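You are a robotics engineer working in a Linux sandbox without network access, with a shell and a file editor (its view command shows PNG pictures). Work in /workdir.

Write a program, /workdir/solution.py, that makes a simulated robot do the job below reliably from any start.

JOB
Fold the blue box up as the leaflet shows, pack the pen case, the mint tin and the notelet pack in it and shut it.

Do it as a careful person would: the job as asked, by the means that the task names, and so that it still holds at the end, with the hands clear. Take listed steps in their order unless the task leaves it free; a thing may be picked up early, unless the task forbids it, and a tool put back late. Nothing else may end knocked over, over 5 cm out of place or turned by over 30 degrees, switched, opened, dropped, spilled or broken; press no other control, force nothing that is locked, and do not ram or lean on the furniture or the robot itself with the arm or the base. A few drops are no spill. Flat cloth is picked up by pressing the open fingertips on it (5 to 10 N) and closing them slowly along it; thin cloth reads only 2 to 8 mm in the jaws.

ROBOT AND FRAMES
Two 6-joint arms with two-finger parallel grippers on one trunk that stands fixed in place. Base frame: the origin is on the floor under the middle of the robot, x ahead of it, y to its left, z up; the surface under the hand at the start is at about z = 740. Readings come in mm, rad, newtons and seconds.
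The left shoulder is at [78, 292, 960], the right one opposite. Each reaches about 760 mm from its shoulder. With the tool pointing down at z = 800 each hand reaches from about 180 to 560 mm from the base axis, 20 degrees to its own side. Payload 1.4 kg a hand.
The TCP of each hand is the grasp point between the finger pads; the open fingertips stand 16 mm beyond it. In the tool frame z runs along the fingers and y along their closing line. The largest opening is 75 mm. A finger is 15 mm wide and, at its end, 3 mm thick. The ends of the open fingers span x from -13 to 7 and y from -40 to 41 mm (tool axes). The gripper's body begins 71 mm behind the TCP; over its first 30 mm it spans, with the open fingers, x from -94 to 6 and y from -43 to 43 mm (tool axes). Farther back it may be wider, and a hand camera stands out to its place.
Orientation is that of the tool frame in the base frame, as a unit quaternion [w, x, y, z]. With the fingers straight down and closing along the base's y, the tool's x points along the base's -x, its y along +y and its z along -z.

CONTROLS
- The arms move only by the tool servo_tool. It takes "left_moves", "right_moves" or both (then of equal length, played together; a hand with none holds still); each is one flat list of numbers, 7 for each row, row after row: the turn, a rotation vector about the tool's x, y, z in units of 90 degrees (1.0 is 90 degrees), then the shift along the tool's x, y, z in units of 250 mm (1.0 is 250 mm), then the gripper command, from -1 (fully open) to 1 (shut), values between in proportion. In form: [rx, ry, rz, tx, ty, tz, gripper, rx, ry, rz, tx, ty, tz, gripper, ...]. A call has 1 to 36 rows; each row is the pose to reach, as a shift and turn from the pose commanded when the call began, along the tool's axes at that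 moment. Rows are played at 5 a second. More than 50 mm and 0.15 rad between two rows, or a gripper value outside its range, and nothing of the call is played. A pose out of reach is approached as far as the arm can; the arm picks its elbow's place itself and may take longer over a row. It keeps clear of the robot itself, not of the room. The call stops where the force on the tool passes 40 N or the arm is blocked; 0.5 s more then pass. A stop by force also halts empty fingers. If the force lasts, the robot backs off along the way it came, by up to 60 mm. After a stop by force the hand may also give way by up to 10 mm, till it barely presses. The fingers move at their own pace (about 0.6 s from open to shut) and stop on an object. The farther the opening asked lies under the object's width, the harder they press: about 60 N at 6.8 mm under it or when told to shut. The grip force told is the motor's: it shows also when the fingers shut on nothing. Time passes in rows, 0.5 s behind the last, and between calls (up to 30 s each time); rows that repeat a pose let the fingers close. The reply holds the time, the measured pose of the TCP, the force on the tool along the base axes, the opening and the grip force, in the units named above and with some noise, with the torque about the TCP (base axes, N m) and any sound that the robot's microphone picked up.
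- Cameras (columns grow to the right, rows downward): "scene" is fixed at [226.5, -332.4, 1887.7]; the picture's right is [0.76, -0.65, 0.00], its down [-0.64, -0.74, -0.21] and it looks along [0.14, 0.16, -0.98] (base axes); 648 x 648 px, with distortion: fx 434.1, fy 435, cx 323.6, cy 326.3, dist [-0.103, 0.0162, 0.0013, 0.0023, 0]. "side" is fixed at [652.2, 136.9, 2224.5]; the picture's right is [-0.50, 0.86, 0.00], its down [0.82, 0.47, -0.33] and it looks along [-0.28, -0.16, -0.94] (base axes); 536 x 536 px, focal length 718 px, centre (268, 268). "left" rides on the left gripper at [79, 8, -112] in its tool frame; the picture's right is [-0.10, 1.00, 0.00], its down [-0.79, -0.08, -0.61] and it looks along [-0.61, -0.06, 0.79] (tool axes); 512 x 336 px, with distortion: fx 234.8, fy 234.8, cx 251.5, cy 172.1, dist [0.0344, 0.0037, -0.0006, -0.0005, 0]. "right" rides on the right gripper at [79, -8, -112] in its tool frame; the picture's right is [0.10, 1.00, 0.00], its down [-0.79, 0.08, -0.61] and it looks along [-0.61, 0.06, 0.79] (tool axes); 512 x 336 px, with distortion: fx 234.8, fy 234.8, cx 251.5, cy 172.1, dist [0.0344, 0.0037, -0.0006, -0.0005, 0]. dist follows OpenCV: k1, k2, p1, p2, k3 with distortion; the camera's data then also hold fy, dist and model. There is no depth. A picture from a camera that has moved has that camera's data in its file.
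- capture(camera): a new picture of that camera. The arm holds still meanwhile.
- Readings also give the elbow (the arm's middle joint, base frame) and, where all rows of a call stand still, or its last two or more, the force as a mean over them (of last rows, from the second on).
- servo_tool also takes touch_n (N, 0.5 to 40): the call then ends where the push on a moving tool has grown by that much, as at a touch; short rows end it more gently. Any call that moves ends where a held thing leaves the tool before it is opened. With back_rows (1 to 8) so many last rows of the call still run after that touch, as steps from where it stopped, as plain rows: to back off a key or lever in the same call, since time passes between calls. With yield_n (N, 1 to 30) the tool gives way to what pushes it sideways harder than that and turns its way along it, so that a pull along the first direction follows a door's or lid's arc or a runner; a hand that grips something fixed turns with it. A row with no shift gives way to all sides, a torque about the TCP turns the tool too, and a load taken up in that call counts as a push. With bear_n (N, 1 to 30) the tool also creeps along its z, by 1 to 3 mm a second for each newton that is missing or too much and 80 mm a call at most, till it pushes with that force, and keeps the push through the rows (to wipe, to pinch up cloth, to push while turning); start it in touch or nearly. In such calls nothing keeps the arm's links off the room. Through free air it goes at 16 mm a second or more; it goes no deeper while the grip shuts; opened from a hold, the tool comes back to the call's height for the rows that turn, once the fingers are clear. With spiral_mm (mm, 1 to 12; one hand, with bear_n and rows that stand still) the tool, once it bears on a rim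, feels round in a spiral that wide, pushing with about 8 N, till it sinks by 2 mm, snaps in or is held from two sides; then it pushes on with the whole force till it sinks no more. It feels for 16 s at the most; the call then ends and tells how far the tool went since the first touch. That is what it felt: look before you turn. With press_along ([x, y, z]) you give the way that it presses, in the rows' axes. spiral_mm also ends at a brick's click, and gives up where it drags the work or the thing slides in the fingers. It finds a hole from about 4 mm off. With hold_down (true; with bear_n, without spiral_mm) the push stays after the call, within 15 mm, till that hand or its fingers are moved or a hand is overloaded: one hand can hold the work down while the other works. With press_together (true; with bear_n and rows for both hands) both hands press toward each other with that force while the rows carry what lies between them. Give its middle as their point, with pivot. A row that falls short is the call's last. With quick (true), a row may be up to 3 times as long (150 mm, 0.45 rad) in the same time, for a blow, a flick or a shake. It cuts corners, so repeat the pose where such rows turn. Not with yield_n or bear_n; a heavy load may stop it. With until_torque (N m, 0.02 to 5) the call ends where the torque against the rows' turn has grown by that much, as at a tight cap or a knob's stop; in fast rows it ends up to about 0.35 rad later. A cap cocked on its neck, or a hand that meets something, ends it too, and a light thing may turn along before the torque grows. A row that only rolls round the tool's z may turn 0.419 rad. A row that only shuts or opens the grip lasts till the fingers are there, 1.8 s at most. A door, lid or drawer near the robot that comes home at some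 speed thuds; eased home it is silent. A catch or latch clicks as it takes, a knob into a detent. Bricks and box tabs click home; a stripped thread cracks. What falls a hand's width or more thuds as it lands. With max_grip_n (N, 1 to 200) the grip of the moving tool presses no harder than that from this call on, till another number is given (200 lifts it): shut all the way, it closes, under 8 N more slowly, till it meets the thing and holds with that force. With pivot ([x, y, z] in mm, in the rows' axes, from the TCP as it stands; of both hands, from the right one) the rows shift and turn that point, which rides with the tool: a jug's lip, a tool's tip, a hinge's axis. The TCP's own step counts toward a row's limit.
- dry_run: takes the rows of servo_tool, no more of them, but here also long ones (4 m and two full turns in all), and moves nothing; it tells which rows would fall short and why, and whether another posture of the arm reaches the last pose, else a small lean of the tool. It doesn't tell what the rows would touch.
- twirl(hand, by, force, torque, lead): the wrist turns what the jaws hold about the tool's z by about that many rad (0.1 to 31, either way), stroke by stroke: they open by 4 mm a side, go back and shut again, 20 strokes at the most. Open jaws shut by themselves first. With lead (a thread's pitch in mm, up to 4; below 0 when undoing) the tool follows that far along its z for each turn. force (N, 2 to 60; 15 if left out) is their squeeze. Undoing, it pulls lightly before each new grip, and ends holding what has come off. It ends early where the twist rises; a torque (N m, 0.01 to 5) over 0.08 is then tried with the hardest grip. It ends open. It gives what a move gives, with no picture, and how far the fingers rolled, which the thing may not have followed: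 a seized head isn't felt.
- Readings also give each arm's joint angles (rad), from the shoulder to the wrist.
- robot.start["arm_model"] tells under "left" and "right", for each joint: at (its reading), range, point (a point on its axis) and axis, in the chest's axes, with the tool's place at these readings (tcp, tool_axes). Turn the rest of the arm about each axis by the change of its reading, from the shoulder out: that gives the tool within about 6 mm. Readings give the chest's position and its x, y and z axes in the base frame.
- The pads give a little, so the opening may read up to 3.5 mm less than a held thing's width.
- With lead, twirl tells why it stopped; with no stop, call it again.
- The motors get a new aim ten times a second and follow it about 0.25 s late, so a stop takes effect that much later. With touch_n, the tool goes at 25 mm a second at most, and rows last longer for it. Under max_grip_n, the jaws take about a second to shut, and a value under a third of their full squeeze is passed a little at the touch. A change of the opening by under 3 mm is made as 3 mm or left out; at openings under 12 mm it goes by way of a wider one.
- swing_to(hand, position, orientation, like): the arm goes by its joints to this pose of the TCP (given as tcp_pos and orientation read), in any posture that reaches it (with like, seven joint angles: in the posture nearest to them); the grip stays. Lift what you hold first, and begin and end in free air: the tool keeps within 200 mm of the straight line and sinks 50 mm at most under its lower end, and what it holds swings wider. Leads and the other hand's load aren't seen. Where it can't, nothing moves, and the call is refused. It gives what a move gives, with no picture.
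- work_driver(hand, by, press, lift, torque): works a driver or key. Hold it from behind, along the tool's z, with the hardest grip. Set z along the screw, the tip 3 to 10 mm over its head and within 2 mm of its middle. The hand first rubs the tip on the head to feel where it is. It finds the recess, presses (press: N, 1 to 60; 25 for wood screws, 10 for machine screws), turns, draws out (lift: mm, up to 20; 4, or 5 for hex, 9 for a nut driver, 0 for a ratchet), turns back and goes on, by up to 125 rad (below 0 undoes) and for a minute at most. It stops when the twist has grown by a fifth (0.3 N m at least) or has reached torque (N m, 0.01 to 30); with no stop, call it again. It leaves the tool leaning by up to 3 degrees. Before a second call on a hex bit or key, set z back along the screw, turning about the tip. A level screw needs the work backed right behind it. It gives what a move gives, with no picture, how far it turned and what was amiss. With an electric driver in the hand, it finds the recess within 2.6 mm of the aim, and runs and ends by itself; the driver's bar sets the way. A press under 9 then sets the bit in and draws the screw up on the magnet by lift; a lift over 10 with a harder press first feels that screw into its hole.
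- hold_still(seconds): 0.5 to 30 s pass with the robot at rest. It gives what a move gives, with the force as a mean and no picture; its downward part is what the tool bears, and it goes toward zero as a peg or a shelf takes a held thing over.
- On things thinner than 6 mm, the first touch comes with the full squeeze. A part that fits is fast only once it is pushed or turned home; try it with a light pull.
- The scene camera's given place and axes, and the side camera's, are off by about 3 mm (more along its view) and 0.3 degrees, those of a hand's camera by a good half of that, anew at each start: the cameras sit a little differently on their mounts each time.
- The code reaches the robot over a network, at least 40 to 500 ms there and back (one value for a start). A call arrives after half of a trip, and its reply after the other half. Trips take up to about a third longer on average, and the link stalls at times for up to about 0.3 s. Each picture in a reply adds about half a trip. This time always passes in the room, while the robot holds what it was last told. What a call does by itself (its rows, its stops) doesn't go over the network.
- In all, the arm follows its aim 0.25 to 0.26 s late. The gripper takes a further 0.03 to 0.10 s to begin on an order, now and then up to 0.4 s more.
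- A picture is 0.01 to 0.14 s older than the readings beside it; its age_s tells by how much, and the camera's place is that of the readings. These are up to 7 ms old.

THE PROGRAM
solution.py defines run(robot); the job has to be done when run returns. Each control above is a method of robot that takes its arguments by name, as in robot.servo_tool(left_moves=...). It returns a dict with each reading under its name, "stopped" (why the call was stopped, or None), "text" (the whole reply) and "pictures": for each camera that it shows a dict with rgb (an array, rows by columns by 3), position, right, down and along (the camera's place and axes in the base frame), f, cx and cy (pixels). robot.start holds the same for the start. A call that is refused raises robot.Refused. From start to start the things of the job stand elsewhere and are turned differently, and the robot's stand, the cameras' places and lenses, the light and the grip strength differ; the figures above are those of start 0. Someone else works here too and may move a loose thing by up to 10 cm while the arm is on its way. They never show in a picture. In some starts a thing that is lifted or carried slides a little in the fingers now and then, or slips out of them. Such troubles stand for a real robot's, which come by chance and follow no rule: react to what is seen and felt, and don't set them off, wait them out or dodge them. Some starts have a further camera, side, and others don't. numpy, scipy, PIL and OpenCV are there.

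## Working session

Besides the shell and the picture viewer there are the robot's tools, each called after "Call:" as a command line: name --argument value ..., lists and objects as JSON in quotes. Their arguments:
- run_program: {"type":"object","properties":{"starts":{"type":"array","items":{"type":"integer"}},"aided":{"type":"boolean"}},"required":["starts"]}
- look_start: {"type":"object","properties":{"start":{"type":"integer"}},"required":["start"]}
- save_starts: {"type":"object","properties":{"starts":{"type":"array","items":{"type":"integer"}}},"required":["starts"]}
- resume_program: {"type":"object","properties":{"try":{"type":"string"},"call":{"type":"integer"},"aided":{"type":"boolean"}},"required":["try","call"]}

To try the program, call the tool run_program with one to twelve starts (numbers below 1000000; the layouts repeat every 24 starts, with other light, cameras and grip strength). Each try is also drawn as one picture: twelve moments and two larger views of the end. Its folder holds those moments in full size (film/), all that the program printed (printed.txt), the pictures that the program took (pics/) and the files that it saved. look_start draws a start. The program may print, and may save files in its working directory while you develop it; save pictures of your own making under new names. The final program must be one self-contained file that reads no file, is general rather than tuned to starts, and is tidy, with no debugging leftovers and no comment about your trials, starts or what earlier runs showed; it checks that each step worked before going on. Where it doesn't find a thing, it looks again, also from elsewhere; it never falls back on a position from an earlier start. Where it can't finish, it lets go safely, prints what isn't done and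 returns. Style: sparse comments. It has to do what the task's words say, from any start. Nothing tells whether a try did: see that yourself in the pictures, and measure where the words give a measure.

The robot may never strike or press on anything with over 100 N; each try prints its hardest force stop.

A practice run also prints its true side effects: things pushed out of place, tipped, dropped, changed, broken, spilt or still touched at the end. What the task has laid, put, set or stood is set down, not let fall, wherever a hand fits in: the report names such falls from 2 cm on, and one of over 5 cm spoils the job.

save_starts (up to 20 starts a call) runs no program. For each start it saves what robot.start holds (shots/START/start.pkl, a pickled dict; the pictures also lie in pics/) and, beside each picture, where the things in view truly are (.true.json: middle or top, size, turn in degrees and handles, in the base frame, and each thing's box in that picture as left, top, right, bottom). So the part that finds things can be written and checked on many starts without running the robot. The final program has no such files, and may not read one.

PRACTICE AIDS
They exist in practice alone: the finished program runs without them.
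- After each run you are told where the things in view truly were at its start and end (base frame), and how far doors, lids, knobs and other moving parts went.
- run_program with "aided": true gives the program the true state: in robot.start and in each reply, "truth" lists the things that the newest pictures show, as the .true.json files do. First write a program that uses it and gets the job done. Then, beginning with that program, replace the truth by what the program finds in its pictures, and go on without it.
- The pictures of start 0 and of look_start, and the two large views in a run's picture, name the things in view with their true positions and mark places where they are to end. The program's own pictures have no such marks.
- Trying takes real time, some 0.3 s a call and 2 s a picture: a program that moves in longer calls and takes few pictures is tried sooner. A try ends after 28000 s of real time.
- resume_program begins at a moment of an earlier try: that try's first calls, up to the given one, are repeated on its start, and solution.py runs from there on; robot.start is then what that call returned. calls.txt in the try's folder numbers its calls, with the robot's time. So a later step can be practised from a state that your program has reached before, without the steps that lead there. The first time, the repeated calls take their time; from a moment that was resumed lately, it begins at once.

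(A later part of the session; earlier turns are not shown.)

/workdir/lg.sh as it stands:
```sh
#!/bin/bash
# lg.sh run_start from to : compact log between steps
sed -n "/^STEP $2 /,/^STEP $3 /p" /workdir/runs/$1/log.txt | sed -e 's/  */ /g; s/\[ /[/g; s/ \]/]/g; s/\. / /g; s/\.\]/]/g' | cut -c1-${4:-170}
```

```bash
cd /workdir && mkdir -p bak/v3 && cp p?.py dv.py bak/v3/; ./lg.sh 061_start10 4 5 220 | head -4; ./lg.sh 061_start21 15 16 220 | sed -n '7,14p'; for s in 16 22; do ./lg.sh 061_start$s 13 14 120 | grep -B5 FAILED; done; ./lg.sh 061_start23 12 14 120 | grep -v hold_down | head -42
```

```text
STEP 4 set the notelet pack aside call 44 t 66 real 114
 !! 45 ["left hand out of reach, approached as far as the arm can: row 12 (row 12: the arm would meet the robot's body; short by 24.0 mm and 0.07 rad)"]
FAILED 45 the arm fell short ['make_room', 'pick', 'inspect', 'travel', 'go', 'move', 'move']
 true 47 [388.4 163.4 182.1]
 419 drag l at [17 -191.5 21.1] lag [-1 3.5 -0.9] F [-1 3 2] w 8.6 57
 look 0.87 421 [395.6 103.6 179.7] err [-5.2 1.1 0.2]
 424 raise_back l at [14.3 -97.5 21.4] lag [-1.2 -2.4 -1.1] F [-3 2 1] w 8.6 56
 425 raise_back r at [-16.4 300 67] lag [-0.5 1.8 -0.4] F [-4 1 -1] w 75.1 0
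 426 raise_back l at [15.2 -91.5 20.9] lag [-0.4 -2.2 -1.1] F [0 -3 7] w 8.6 57
 !! 427 ['right hand out of reach, approached as far as the arm can: row 15 (row 15: the arm would meet the other arm; short by 12.0 mm and 0.017 rad)']
FAILED 427 the arm fell short ['raise_back', 'go', 'move', 'move']
 true 429 [397.3 106.9 180] lid=14
 !! 360 ['stopped in row 9 (right hand): the held thing left the tool; the commanded pose is now the measured one']
 361 roll_front r at [10.8 -91.1 9.6] lag [3.9 2.5 1.6] F [0 -1 6] w 27.5 2
 362 roll_front r at [9.9 -88.1 10.4] lag [3.1 0.7 1.4] F [-1 0 1] w 8.4 49
 363 roll_front r at [11.1 -88.6 8.6] lag [4.3 0.2 3.6] F [1 0 12] w 9.1 13
 !! 364 ['stopped in row 2 (right hand): the force on the tool passed its limit at 40 N (the readings are from after the
FAILED 364 stopped in row 2 (right hand): the force on the tool passed its limit at 40 N (the readings are from after th
 !! 370 ['stopped in row 10 (left hand): the held thing left the tool; the commanded pose is now the measured one']
 371 roll_front l at [6.7 -89.1 4.2] lag [2.8 4.2 -3.8] F [0 -1 4] w 28.1 3
 372 roll_front l at [5.8 -86 5.3] lag [2 2.5 -3.7] F [-1 0 -2] w 8.4 53
 373 roll_front l at [5.6 -87 5.2] lag [1.8 1.5 0.2] F [0 0 12] w 9.0 14
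 !! 374 ['stopped in row 2 (left hand): the force on the tool passed its limit at 40 N (the readings are from after the 
FAILED 374 stopped in row 2 (left hand): the force on the tool passed its limit at 40 N (the readings are from after the
STEP 12 fold the front wall up call 321 t 489 real 883
 look 0.98 325 [398.2 21.6 177.4] err [-6.7 -3.1 -0.3]
 look 0.91 331 [398 21.6 177.4] err [-5 -3.1 -0.6]
 333 raise_front l at [11.5 -206.2 13.7] lag [-1.3 -1.5 1.7] F [1 -1 2] w 40.0 0
 334 raise_front l at [12.5 -87.1 63] lag [-1.5 4.7 5.6] F [1 -4 4] w 40.2 1
 335 raise_front l at [11.5 -88.8 58] lag [-2.5 2.7 10.6] F [-2 0 6] w 24.6 1
 336 raise_front l at [11.1 -96.8 54.2] lag [-2.8 -6 6.8] F [0 0 3] w 11.8 1
 337 raise_front l at [13.4 -91.7 45.1] lag [-0.6 -0.9 -2.3] F [-2 -1 1] w 2.5 50
 338 raise_front l at [12.4 -93.8 43.3] lag [-1.1 37.8 23] F [5 2 26] w 3.1 53
 true 342 [398.4 21.6 177.2] front=91 top=18 inner=2 e+-=93 e--=94
 343 raise_front l at [16.9 -119.5 28.7] lag [2.6 6.1 -2.8] F [-1 0 2] w 39.8 0
 344 raise_front l at [19.2 -120.9 101.4] lag [4.9 4.6 -10.2] F [2 -1 -1] w 39.8 0
STEP 13 fold the inner wall down call 344 t 527 real 945
 look 0.76 347 [398.4 21.8 177.1] err [-7.3 -1.5 0.2] front=51(30) top=7(51) inner=10 s+=85(89) e+-=89 e--=88
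 349 roll_front l at [18.2 -173.5 23.8] lag [0.5 0.6 1.8] F [4 2 2] w 42.8 0
 350 roll_front l at [19 -95.3 25.3] lag [1.6 -4.3 -2.7] F [-2 -9 -1] w 42.5 0
 !! 351 ['stopped in row 18 (left hand): the held thing left the tool; the commanded pose is now the measured one']
 352 roll_front l at [16.5 -81 25.9] lag [-0.9 10 17.9] F [5 -3 18] w 27.5 6
 353 roll_front l at [15.4 -82.4 31.1] lag [-2 3.9 22.1] F [2 -2 15] w 14.5 47
 354 roll_front l at [15.9 -81.8 30] lag [-1.5 4.4 25] F [6 -4 27] w 15.7 12
 355 roll_front l at [14.2 -81 17] lag [-3.2 5.2 -1] F [0 0 0] w 25.2 7
 356 roll_front l at [14.7 -80.6 17.6] lag [-2.7 5.7 4.6] F [1 -4 3] w 22.5 52
 357 roll_front l at [15 -80.9 16.1] lag [-2.4 5.4 11.1] F [3 -5 18] w 23.7 13
 358 roll_front l at [15 -80.5 14.3] lag [-2.4 5.8 -3.7] F [-1 0 0] w 26.9 5
 359 roll_front l at [15.2 -78.5 14.5] lag [-2.2 7.8 1.5] F [0 -1 1] w 23.2 51
 360 roll_front l at [15.9 -80.1 13.2] lag [-1.5 6.2 8.2] F [0 -1 17] w 24.3 11
 361 roll_front l at [14.5 -79.1 15.2] lag [-2.9 7.1 -2.8] F [0 -1 -2] w 23.0 46
 362 roll_front l at [15.2 -79.5 14.8] lag [-2.2 6.8 4.8] F [1 -3 2] w 22.7 45
 363 roll_front l at [16.2 -80.3 12.9] lag [-1.2 6 7.9] F [0 -2 17] w 23.4 15
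 364 roll_front l at [16.2 -79.7 12.5] lag [-1.2 6.5 -5.5] F [2 -2 -2] w 25.8 11
 !! 365 ['stopped in row 3 (right hand): the force on the tool passed its limit at 40 N (the readings are from after the
FAILED 365 stopped in row 3 (right hand): the force on the tool passed its limit at 40 N (the readings are from after th
 true 368 [400.6 18 176.4] front=81 top=109 inner=36 s+=68 e+-=163 s-=69 e--=163
 373 rise r at [26.3 77.1 126] lag [6.8 2.4 -10.8] F [0 0 -1] w 24.0 0
 look 0.96 379 [401.3 14.6 176.6] err [-9.3 -1.9 0.6] front=58 top=77(51) inner=25(11) s+=69(89) e+-=109(88)
 look 0.96 383 [401.4 14.6 176.6] err [-6.1 -3 -0.2] top=77(51) inner=25(11) s+=69(89) e+-=109(88) s-=70(56) e--=108(88)
 look 0.84 390 [401.4 14.6 176.6] err [-9.7 -1.4 0.6] top=77(51) inner=25(11) s+=69(89) e+-=109(88) s-=70(56) e--=108(88
 392 roll_front l at [20.9 -174.6 23.2] lag [-0.5 -0.7 1.2] F [-1 0 1] w 44.6 0
 393 roll_front l at [23.7 -91.3 23.8] lag [3.1 -0.4 -4.2] F [0 -5 0] w 44.5 1
 394 roll_front l at [24.1 -86.8 47.5] lag [3.5 4.1 39.5] F [4 -6 30] w 29.4 0
 395 roll_front l at [18.2 -78 50.9] lag [-2.3 8.1 41.9] F [4 -2 24] w 0.0 36
 396 roll_front l at [21.8 -79.6 45.2] lag [1.3 6.5 40.2] F [7 -2 33] w 0.0 36
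```

```bash
cd /workdir && ls && wc -l p*.py && cat p3.py
```

```text
ag.py
aid.py
b.sh
bak
cal.pkl
cal.py
cal2.py
cal3.py
cal4.py
cb.py
cb2.py
cb3.py
cb4.py
core.py
dev.py
dv.py
ed.py
ev.py
fing.py
fit2.py
fitcol.py
flat.py
geo.py
hk.py
it.py
kid.py
kin0.py
l.sh
l0.py
lg.sh
lib.py
lib0.py
lt.sh
mj.py
mk.sh
mock.py
mos.py
old
ov.py
p1.py
p2.py
p3.py
p4.py
p5.py
pics
q1.py
q2.py
q3.py
q4.py
rf.py
rf2.py
rig1.py
runs
s1.py
s2.py
sh.py
shots
sm.sh
solution.py
stack.npy
stack.py
start0
t1.py
t2.py
t3.py
tab.py
v
x1.py
  182 p1.py
  298 p2.py
  215 p3.py
  244 p4.py
  457 p5.py
 1396 total


# ---------------------------------------------------------------- moving

class Arms:
    def __init__(self, robot):
        self.robot, self.reply = robot, robot.start
        self.state = {('arm', hand): np.zeros(9) for hand in SIGN}
        self.sent, self.aim, self.trim, self.adrift, self.clicks = {}, {}, {}, set(), 0
        self.adopt(*SIGN)

    def joints(self, hand):
        return np.delete(self.reply[hand + '_joint angles'], 2)

    def width(self, hand):
        return self.reply[hand + '_gripper_width']

    def pose(self, hand):
        return true_pose(hand, self.joints(hand), self.state['arm', hand])

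    def lag(self, hand):
        return self.pose(hand).point(self.aim[hand].at) - self.aim[hand].point

    def adopt(self, *hands):
        for hand in hands:
            width = self.aim[hand].width if hand in self.aim else self.width(hand)
            self.sent[hand], self.trim[hand] = self.joints(hand), ZERO
            self.aim[hand] = self.pose(hand).aim(TIP, np.eye(3), width, TIP)
            self.adrift.add(hand)

    def anchor(self, hand):
        """Rows count from the commanded pose, which a stop leaves only roughly known: name it outright."""
        if hand in self.adrift or norm(self.lag(hand)) > 22:
            p, R = forward(hand, self.sent[hand])[:2]
            with suppress(self.robot.Refused):
                self.heed(self.robot.swing_to(hand=hand, position=p.tolist(), like=np.insert(self.sent[hand], 2, 0).tolist(),
                                              orientation=np.roll(Rotation.from_matrix(R).as_quat(), 1).tolist()))
                self.adrift.discard(hand)

    def heed(self, reply):
        self.reply = reply
        if reply['stopped']:
            self.adopt(*SIGN)
            raise Failed(reply['stopped'])

    def settle(self, hand):
        """Make up, from now on, for what the joints' friction has left of the last move."""
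        self.trim[hand] = (self.trim[hand] - 0.8 * self.lag(hand)).clip(-8, 8)

    def command(self, hand, aim):
        """Joint angles that lie beyond the aim by as much as the soft joints give under its force."""
        error = self.state['arm', hand]
        q = aim.but(self.trim[hand] - error[6:]).joints(hand)
        points, axes = forward(hand, q)[2:]
        give = np.cross(axes, aim.point - points) @ aim.force / STIFFNESS
        return (q + give - misreading(hand, q, error)).clip(LOW + 0.01, HIGH - 0.01)

    def rows(self, paths, step, swing):
        rows, now = [], {hand: self.aim[hand] for hand in paths}
        for k in range(max(map(len, paths.values()))):
            goal = {hand: path[min(k, len(path) - 1)] for hand, path in paths.items()}
            count = 1
            for hand, b in goal.items():
                a = now[hand]
                q = [self.command(hand, a.toward(b, t)) for t in np.linspace(0, 1, 5)]
                count = max(count, *[4 * stride(hand, *pair) for pair in zip(q, q[1:])], norm(b.force - a.force) / 6.1,
                            norm(b.point - a.point - a.R @ (b.at - a.at)) / step, deg(norm(rotvec(a.R.T @ b.R))) / swing)
            count = int(np.ceil(count))
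            rows += [{hand: now[hand].toward(goal[hand], i / count) for hand in paths} for i in range(1, count + 1)]
            now = goal
        return rows

    def play(self, rows, options):
        moves = {}
        for hand in rows[0]:
            start, flat = Frame(*forward(hand, self.sent[hand])[:2]), []
            for row in rows:
                last, q = self.sent[hand], self.command(hand, row[hand])
                self.aim[hand], self.sent[hand] = row[hand], last + (q - last) / max(stride(hand, last, q) / 1.1, 1)
                p, R = forward(hand, self.sent[hand])[:2]
                grip = np.clip(1 - row[hand].width / 37.5, -1, 1)
                flat += [*rotvec(start.R.T @ R) / (np.pi / 2), *start.local(p) / 250, grip]
            moves[hand + '_moves'] = [float(value) for value in flat]
        try:
            self.reply = self.robot.servo_tool(**moves, **options)
        except self.robot.Refused as refusal:
            self.adopt(*rows[0])
            raise Failed(refusal)
        self.clicks += self.reply['text'].count('click')

    def move(self, paths, step=35, swing=8, rest=0, carrying=False, **options):
        """Play {hand: [Aim, ...]}. Card that slips off a finger does not end it, unless it is being carried."""
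        rows = self.rows(paths, step, swing)
        rows += rows[-1:] * rest
        if min(margin(aim.joints(hand)) for row in rows for hand, aim in row.items()) < -6:
            raise Failed('a pose is out of reach')
        while rows:
            self.play(rows[:36], options)
            stopped, text, meant = self.reply['stopped'], self.reply['text'], dict(self.aim)
            short = [float(mm) for mm in re.findall(r'short by ([\d.]+)', text)]
            if not stopped and max(short, default=0) < 12:
                self.adrift.update(paths if short else ())
                rows = rows[36:]
                continue
            self.adopt(*(SIGN if stopped else paths))
            if carrying or 'left the tool' not in text:
                raise Failed(stopped or 'the arm fell short')
            rows = [{**meant, **row} for row in rows[int(re.search(r'row (\d+)', text)[1]) - 1:] or rows[-1:]]
            rows[:1] = self.rows({hand: [aim] for hand, aim in rows[0].items()}, step, swing)

    def go(self, hand, *aims, **options):
        self.move({hand: aims}, **options)

    def wait(self, seconds):
        self.heed(self.robot.hold_still(seconds=seconds))

    def route(self, hand, aim, obstacles, balls=BULK):
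        """A way by the joints, raised where the fingertips would sink or the balls would touch an obstacle."""
        now, way, heights = self.aim[hand], [], []
        qa, qb = now.joints(hand), aim.joints(hand)
        for t in np.linspace(0, 1, int(max(abs(qb - qa).max() / 0.22, norm(aim.point - now.point) / 55)) + 2)[1:-1]:
            between, pose = now.toward(aim, t), Frame(*forward(hand, qa + (qb - qa) * t)[:2])
            way.append(between.but(R=pose.R, point=pose.point(between.at)))
            x, y, z = (obstacles[:, None] - pose.point(balls[:, :3])).T
            reach = (balls[:, 3:] + 12) ** 2 - x * x - y * y
            lift = (z + np.sqrt(reach.clip(0)))[reach > 0].max(initial=-np.inf)
            heights.append(max(between.point[2], way[-1].point[2] + lift))
        self.trim[hand] = ZERO
        return [a.but(Z * (max(heights[max(k - 1, 0):k + 2]) - a.point[2])).within_reach(hand)
                for k, a in enumerate(way)] + [aim]

    def view(self, camera):
        picture = self.robot.capture(camera=camera)['pictures'][camera]
        return View(camera, picture, self.joints(camera) if camera in SIGN else None)


# ---------------------------------------------------------------- poses, on one box or on an array of them

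# Places in a cross-section are complex numbers, y + iz.
FRONT, BACK, WALL, LID = -91.6 + 1.5j, 91.6 + 1.5j, 48, 173.1
FORE_FINGER, HIND_FINGER = 1, -1
SHUT = dict.fromkeys(list(PANELS)[1:], 90)
SLOTS = {'pen case': (0, 42, 0), 'mint tin': (-42, -28, 90), 'notelet pack': (42, -28, 90)}
GRASPS = list(product((0, 12, -12), (0, 15, -15, 28, -30, 42, -42)))
Fold = namedtuple('Fold', 'panel ways start end away grip')


def arc(degrees):
    return np.exp(1j * rad(degrees))


def tip(frame, place, tilt=0, width=0, finger=0, push=0, lean=15, x=10):
    """One fingertip, or the middle of both, in a cross-section; the jaws close in that plane."""
    return frame.aim([x, place.real, place.imag], turn(X, tilt) @ tool(X, lean), width,
                     PAD + finger * width / 2 * Y, np.array([0, push.real, push.imag]))


def side_crease(s, camera, v, box):
    return box.child([s * 96.5, v, 0], np.array([camera * Y, -s * X, Z]).T)


def top_crease(box):
    return box.child([0, -145, 0], np.eye(3))


def on_side(crease, lean, box, angle=90, away=0):
    return tip(crease(box), 1.5j - (14 + away) * arc(-angle), 90 - angle, push=-4j * (angle > 125), lean=lean)


def on_ear(s, e, flip, lean, box, angle, away=0):
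    along = turn(Z, s * e * angle) @ (e * Y)
    return box.aim([s * 97.5, e * 88.3, 24 + away] + along * (36 + 6 * flip), tool(along * flip, lean), 0)


def on_front(box, away=0):
    return tip(box, complex(-88.2, 22 + away))


def on_wing(s, lean, angles, box, angle, away=0):
    R = np.array([-s * X, -s * Z, -Y]).T @ turn(Y, -lean)
    return panel(box, ('wing', s), {**angles, ('wing', s): angle}).aim([s * 110, 278 + away, 1.5], R, 0)


def on_lid(back, lid, place):
    return BACK + WALL * arc(back) + place * arc(back + lid)


def on_flap(x, lean, angles, box, angle, away=0):
    """The lid is drawn down as the flap turns, which keeps the forearm off the tray."""
    back, lid = [np.interp(angle, (75, 135), (angles[name], low)) for name, low in (('back', 26), ('lid', -3))]
    return tip(box, on_lid(back, lid, LID + (12 + away) * arc(angle)), back + lid + angle - 90, lean=lean, x=x)


def under_lid(box, back, lid, place, tilt, width=0, force=0):
    return tip(box, on_lid(back, lid, place - 1.5j), tilt, width, HIND_FINGER, 1j * force * arc(back + lid))


def astride(box, lid, flap, on_top, below, push=0):
    """One finger on the lid and one on its flap, so far from the crease between them."""
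    hind, fore = on_lid(90, lid, LID - on_top - 1.5j), on_lid(90, lid, LID + (below - 1.5j) * arc(flap))
    return tip(box, hind, np.angle(hind - fore, deg=True), abs(hind - fore), HIND_FINGER, push, x=-20)


def on_item(tilt, lean, flip, item, away=0):
    return item.aim([0, 0, 5 + abs(tilt) / 3 + (lean / 22) ** 2 + away], turn(Z, flip) @ turn(X, tilt) @ tool(X, lean), 0, TIP)


def balls_of(name):
    length, width = ITEMS[name][0]
    return np.array([(x * (length - width) / 2, 0, 0, 0.65 * width) for x in np.linspace(-1, 1, 4)])


def stages(fold, box, pose):
    return ([pose(box, angle, fold.away) for angle in (fold.start, 85)]
            + [pose(box, angle) for angle in np.linspace(fold.start, fold.end, 5)])
```

```bash
cd /workdir && cat p4.py
```

```text
# ---------------------------------------------------------------- finding and holding

STANCES = (250, 330), (330, 150), (400, 400)


def apart(place, other):
    return norm((place - other) * [1, 1, 3], axis=-1)


class Bench(Arms):
    def __init__(self, robot):
        super().__init__(robot)
        self.state.update(mirror=1, place=np.array([400.0, 0, 180]))
        self.leaflet, self.leaflet_width = Frame(X * 700, np.eye(3)), 600
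        self.items, self.ends, self.laden = {}, (-490, 490), None

    @property
    def box(self):
        return box_frame(self.state)

    def at(self, place):
        return standing(*place, self.state['mirror'])

    def room(self, points, radius=0):
        """How far points keep from the leaflet, which leans back, and from the ends of the table."""
        x, y, z = np.moveaxis(self.leaflet.local(points), -1, 0)
        gap = np.maximum(0.87 * -x + 0.45 * z, abs(y) - self.leaflet_width)
        return (np.min([gap, points[..., 1] - self.ends[0], self.ends[1] - points[..., 1]], 0) - radius).min(-1)

    def ease(self, hand, *aims):
        def own_side(aim):
            return (aim.bulk()[..., 1] * SIGN[hand]).min(-1) + 220
        return np.min([(aim.ease(hand), self.room(aim.bulk(), BULK[:, 3] + WRIST_MOTOR) / 2, own_side(aim) / 2) for aim in aims], (0, 1))

    def choose(self, ways, aims, least=-2):
        """The first of (hand, pose) whose aims are well within reach, else the least cramped."""
        ease = [min(self.ease(hand, *aims(pose)), 10) for hand, pose in ways]
        if max(ease, default=-9) < least:
            raise Failed('no hand reaches it')
        return ways[np.argmax(ease)]

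    def obstacles(self):
        tops = [item.point(balls_of(name)[:, :3] + [0, y, ITEM_HEIGHT]) for name, item in self.items.items() for y in (-20, 20)]
        leaflet = [(0.5 * up, y, 0.87 * up) for up in range(0, 301, 30) for y in np.linspace(-1, 1, 16) * self.leaflet_width]
        return np.concatenate([along_edges(corners(self.box, self.state))[::3], self.leaflet.point(leaflet), *tops])

    def travel(self, hand, aim, balls=BULK, **options):
        self.go(hand, *self.route(hand, aim, self.obstacles(), balls), **options)
        self.anchor(hand)

    def park(self, *hands, stance=STANCES[0]):
        aims = {hand: Aim(np.array([*stance, 950]) * [1, SIGN[hand], 1], tool(-X), 75) for hand in hands}
        paths = {hand: self.route(hand, aim, self.obstacles()) for hand, aim in aims.items()
                 if norm(aim.point - self.aim[hand].point) > 1}
        if paths:
            self.move(paths)

    def let_go(self, hand, opening=24, away=70):
        aim = self.aim[hand].but(force=ZERO)
        wide = aim.but(width=min(self.width(hand) + opening, 75))
        self.go(hand, aim, wide, rest=2 * (opening > 0))
        self.go(hand, wide.but(-away * unit(aim.R @ [0.1, 0, 1] - 0.3 * Z)), step=25)

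    def rise(self, hand):
        if self.pose(hand).point(TIP)[2] < TABLE + 65:
            self.go(hand, self.aim[hand].but(65 * Z), step=20)

    def withdraw(self):
        hand, self.laden = self.laden, None
        if hand and self.width(hand) > 15:
            with suppress(Failed):
                self.go(hand, self.aim[hand].but((TABLE + 5 - self.aim[hand].point[2]) * Z), step=5, touch_n=10)
        for retreat, hand in product((self.let_go, self.rise, self.park), sorted(SIGN, key=lambda hand: -self.aim[hand].point[2])):
            with suppress(Failed):
                retreat(hand)

    def agreement(self, state, views, offs):
        """How much blue outline lies on the model's, against what lies outside it and in front of the leaflet."""
        explained = stray = 0
        for view, off in zip(views, offs):
            eye, R = view.frame(state)
            rays = view.rays @ R.T
            spots = eye + rays * (eye[2] - TABLE) / (-rays[:, 2:]).clip(0.01)
            explained += sum(abs(off) < 4)
            stray += sum((off >= 4) & (self.room(spots[:, None]) > 0))
        return explained / (explained + stray + 8)

    def believe(self, views, spread, guess=None, scales=FINE):
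        state, offs = fit(placed(guess or self.state, views), views, spread, scales)
        agrees = self.agreement(state, views, offs) > 0.65
        if agrees:
            self.state.update(state)
        return agrees

    def spread(self, loose=()):
        return {'place': PLACE, **{name: 15 if name in loose else 1.5 for name in PANELS if name in self.state}}

    def look(self, hand, loose=()):
        if not self.believe([self.view(hand), self.view('scene')], self.spread(loose)):
            raise Failed('the box does not look as it should')

    def confirm(self, hand, name):
        meant = self.state[name]
        self.look(hand, [key for key, (parent, *_) in PANELS.items() if name in (key, parent)])
        if self.state[name] < meant - 25:
            raise Failed('it springs back')
        self.state[name] = meant

    def find_box(self):
        views = []
        for stance in STANCES[1], STANCES[0], STANCES[2]:
            self.park(*SIGN, stance=stance)
            views.append(self.view('scene'))
            if views[1:]:
                guess = max((refolded({**self.state, 'place': place}, views)
                             for place in (self.state['place'], search_box(self.state, views))), key=partial(likeness, views))
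                if ('mount', 'scene') not in self.state:
                    self.leaflet, self.leaflet_width = find_leaflet(guess, views)
                if self.believe(views, self.spread(), guess):
                    return views
        raise Failed('the box is not to be seen')

    def locate(self, name):
        found = []
        for stance in STANCES:
            self.park(*SIGN, stance=stance)
            for camera in sorted(self.robot.start['pictures'], key=lambda camera: camera in SIGN):
                found.append(find_item(self.state, self.view(camera), name))
                if found[-1][1] < 14:
                    return found[-1][0]
        item, error = min(found, key=lambda find: find[1])
        if error > 45:
            raise Failed(f'the {name} is not to be seen')
        return item

    def approach(self, hand, hover, loose=()):
        """Go to hover(box), and look from there till the box is where it was thought to be."""
        for _ in range(3):
            self.travel(hand, hover(self.box))
            self.look(hand, loose)
            if norm(hover(self.box).point - self.aim[hand].point) < 20:
                return self.go(hand, hover(self.box))
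        raise Failed('the box keeps moving')

    def check_grip(self, hand, thickness):
        if not thickness - 2.2 - thickness / 12 < self.width(hand) < thickness + 4:
            raise Failed('the fingers do not hold it')

    def straddle(self, hand, pose, away, force, opening=56, loose=()):
        self.approach(hand, lambda box: pose(box, away=away).but(width=opening), loose)
        self.go(hand, pose(self.box, away=8).but(width=opening), step=22, max_grip_n=force)
        self.settle(hand)
        self.go(hand, pose(self.box).but(width=opening))

    def pinch(self, hand, aim, thickness=CARD):
        self.go(hand, aim, step=10, rest=3)
        if self.width(hand) > thickness + 0.5:
            self.wait(1)
        self.check_grip(hand, thickness)

    def hold_down(self, hand, v, force):
        def pose(box, height, push=0):
            return tip(box, complex(v, CARD + height), -20 * np.sign(v), push=-1j * push)
        if not self.aim[hand].force.any():
            self.approach(hand, partial(pose, height=75))
            self.go(hand, pose(self.box, 8), step=28)
            self.go(hand, pose(self.box, -2), pose(self.box, 0, force), step=6)

    def hold_tray(self):
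        if not self.aim[self.front].force.any():
            self.straddle(self.front, on_front, 60, 200, opening=36)
            self.pinch(self.front, on_front(self.box), 9)
        self.go(self.front, on_front(self.box).but(force=-6 * Z))

    def release(self, hand):
        if self.aim[hand].force.any():
            self.let_go(hand, opening=24 * (self.width(hand) > 1.5))

    def drag(self, hand, pose, goal):
        self.go(hand, *[pose(self.at(place)) for place in np.linspace(self.state['place'], goal, 4)],
                step=18, swing=4, carrying=True)
        self.state['place'] = goal

    def grasp_ease(self, hand, grasp, item):
        return np.maximum(*[self.ease(hand, on_item(*grasp, flip, item), on_item(*grasp, flip, item, 70)) for flip in (0, 180)])

    def inspect(self, hand, name, over):
        """Look for the item from a little beside `over`, so that all of it is in the picture."""
        self.travel(hand, over.but(over.R[:, 0] * [20, 20, 0], width=75).within_reach(hand))
        item, error = find_item(self.state, self.view(hand), name)
        if error > 45:
            raise Failed(f'the {name} has gone')
        return item, error

    def pick(self, name, goal=None):
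        """Take the item in a way that also suits its goal; returns the hand and its tilt and lean."""
        width = ITEMS[name][0][1]
        item = self.items.pop(name, None) or self.locate(name)
        for _ in range(4):
            hands = sorted(SIGN, key=lambda hand: -SIGN[hand] * item.origin[1])
            ways = [(hand, partial(on_item, *grasp, flip + skew))
                    for skew, grasp, hand, flip in product((0,) if goal else (0, 25, -25), GRASPS, hands, (0, 180))
                    if goal is None or self.grasp_ease(hand, grasp, goal) > 6]
            hand, pose = self.choose(ways, lambda pose: [pose(item), pose(item, 70)])
            self.park(OTHER[hand])
            before, item = item, self.inspect(hand, name, pose(item, 70))[0]
            if norm(item.origin - before.origin) < 15 and abs(item.R[:, 0] @ before.R[:, 0]) > 0.95:
                break
        else:
            raise Failed(f'the {name} keeps moving')
        item = item.hinged(ZERO, Z, 180 * (item.R[:, 0] @ before.R[:, 0] < 0))
        self.go(hand, *[pose(item, away).but(width=width + 25) for away in (60, 24)], step=22, max_grip_n=35)
        self.settle(hand)
        self.go(hand, pose(item).but(width=width + 25), step=12)
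        if self.lag(hand)[2] > 6:
            raise Failed(f'the fingers do not get round the {name}')
        self.pinch(hand, pose(item), width)
        self.laden = hand
        self.go(hand, pose(item, 20), step=12, carrying=True)
        return hand, pose.args[:2]

    def put(self, name, hand, grasp, spot, away):
        """Set the item down at spot(box), coming down from so far above."""
        width = ITEMS[name][0][1]
        pose = self.choose([(hand, partial(on_item, *grasp, flip)) for flip in (0, 180)],
                           lambda pose: [pose(spot(self.box)), pose(spot(self.box), away)])[1]
        self.travel(hand, pose(spot(self.box), away), np.r_[BULK, balls_of(name)], step=28, carrying=True)
        self.check_grip(hand, width)
        view = self.view(hand)
        self.believe([view, self.view('scene')], self.spread())
        held, error = find_item(self.state, view, name, away)
        slid = (held.origin - self.pose(hand).point(TIP)) * [1, 1, 0] if error < 10 else ZERO
        self.go(hand, *[pose(spot(self.box), height).but(-slid) for height in (away, min(away, 24))], step=18, carrying=True)
        self.settle(hand)
        self.go(hand, pose(spot(self.box), -1).but(-slid), step=8, carrying=True)
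        self.go(hand, self.aim[hand].but(width=width + 12), rest=2)
        self.laden = None
        self.go(hand, self.aim[hand].but(70 * Z), step=20)
        item, error = self.inspect(hand, name, pose(spot(self.box), 80))
        if norm((item.origin - spot(self.box).origin)[:2]) > 14 + error / 2:
            raise Failed(f'the {name} does not lie where it should')
        self.items[name] = spot(self.box)
```

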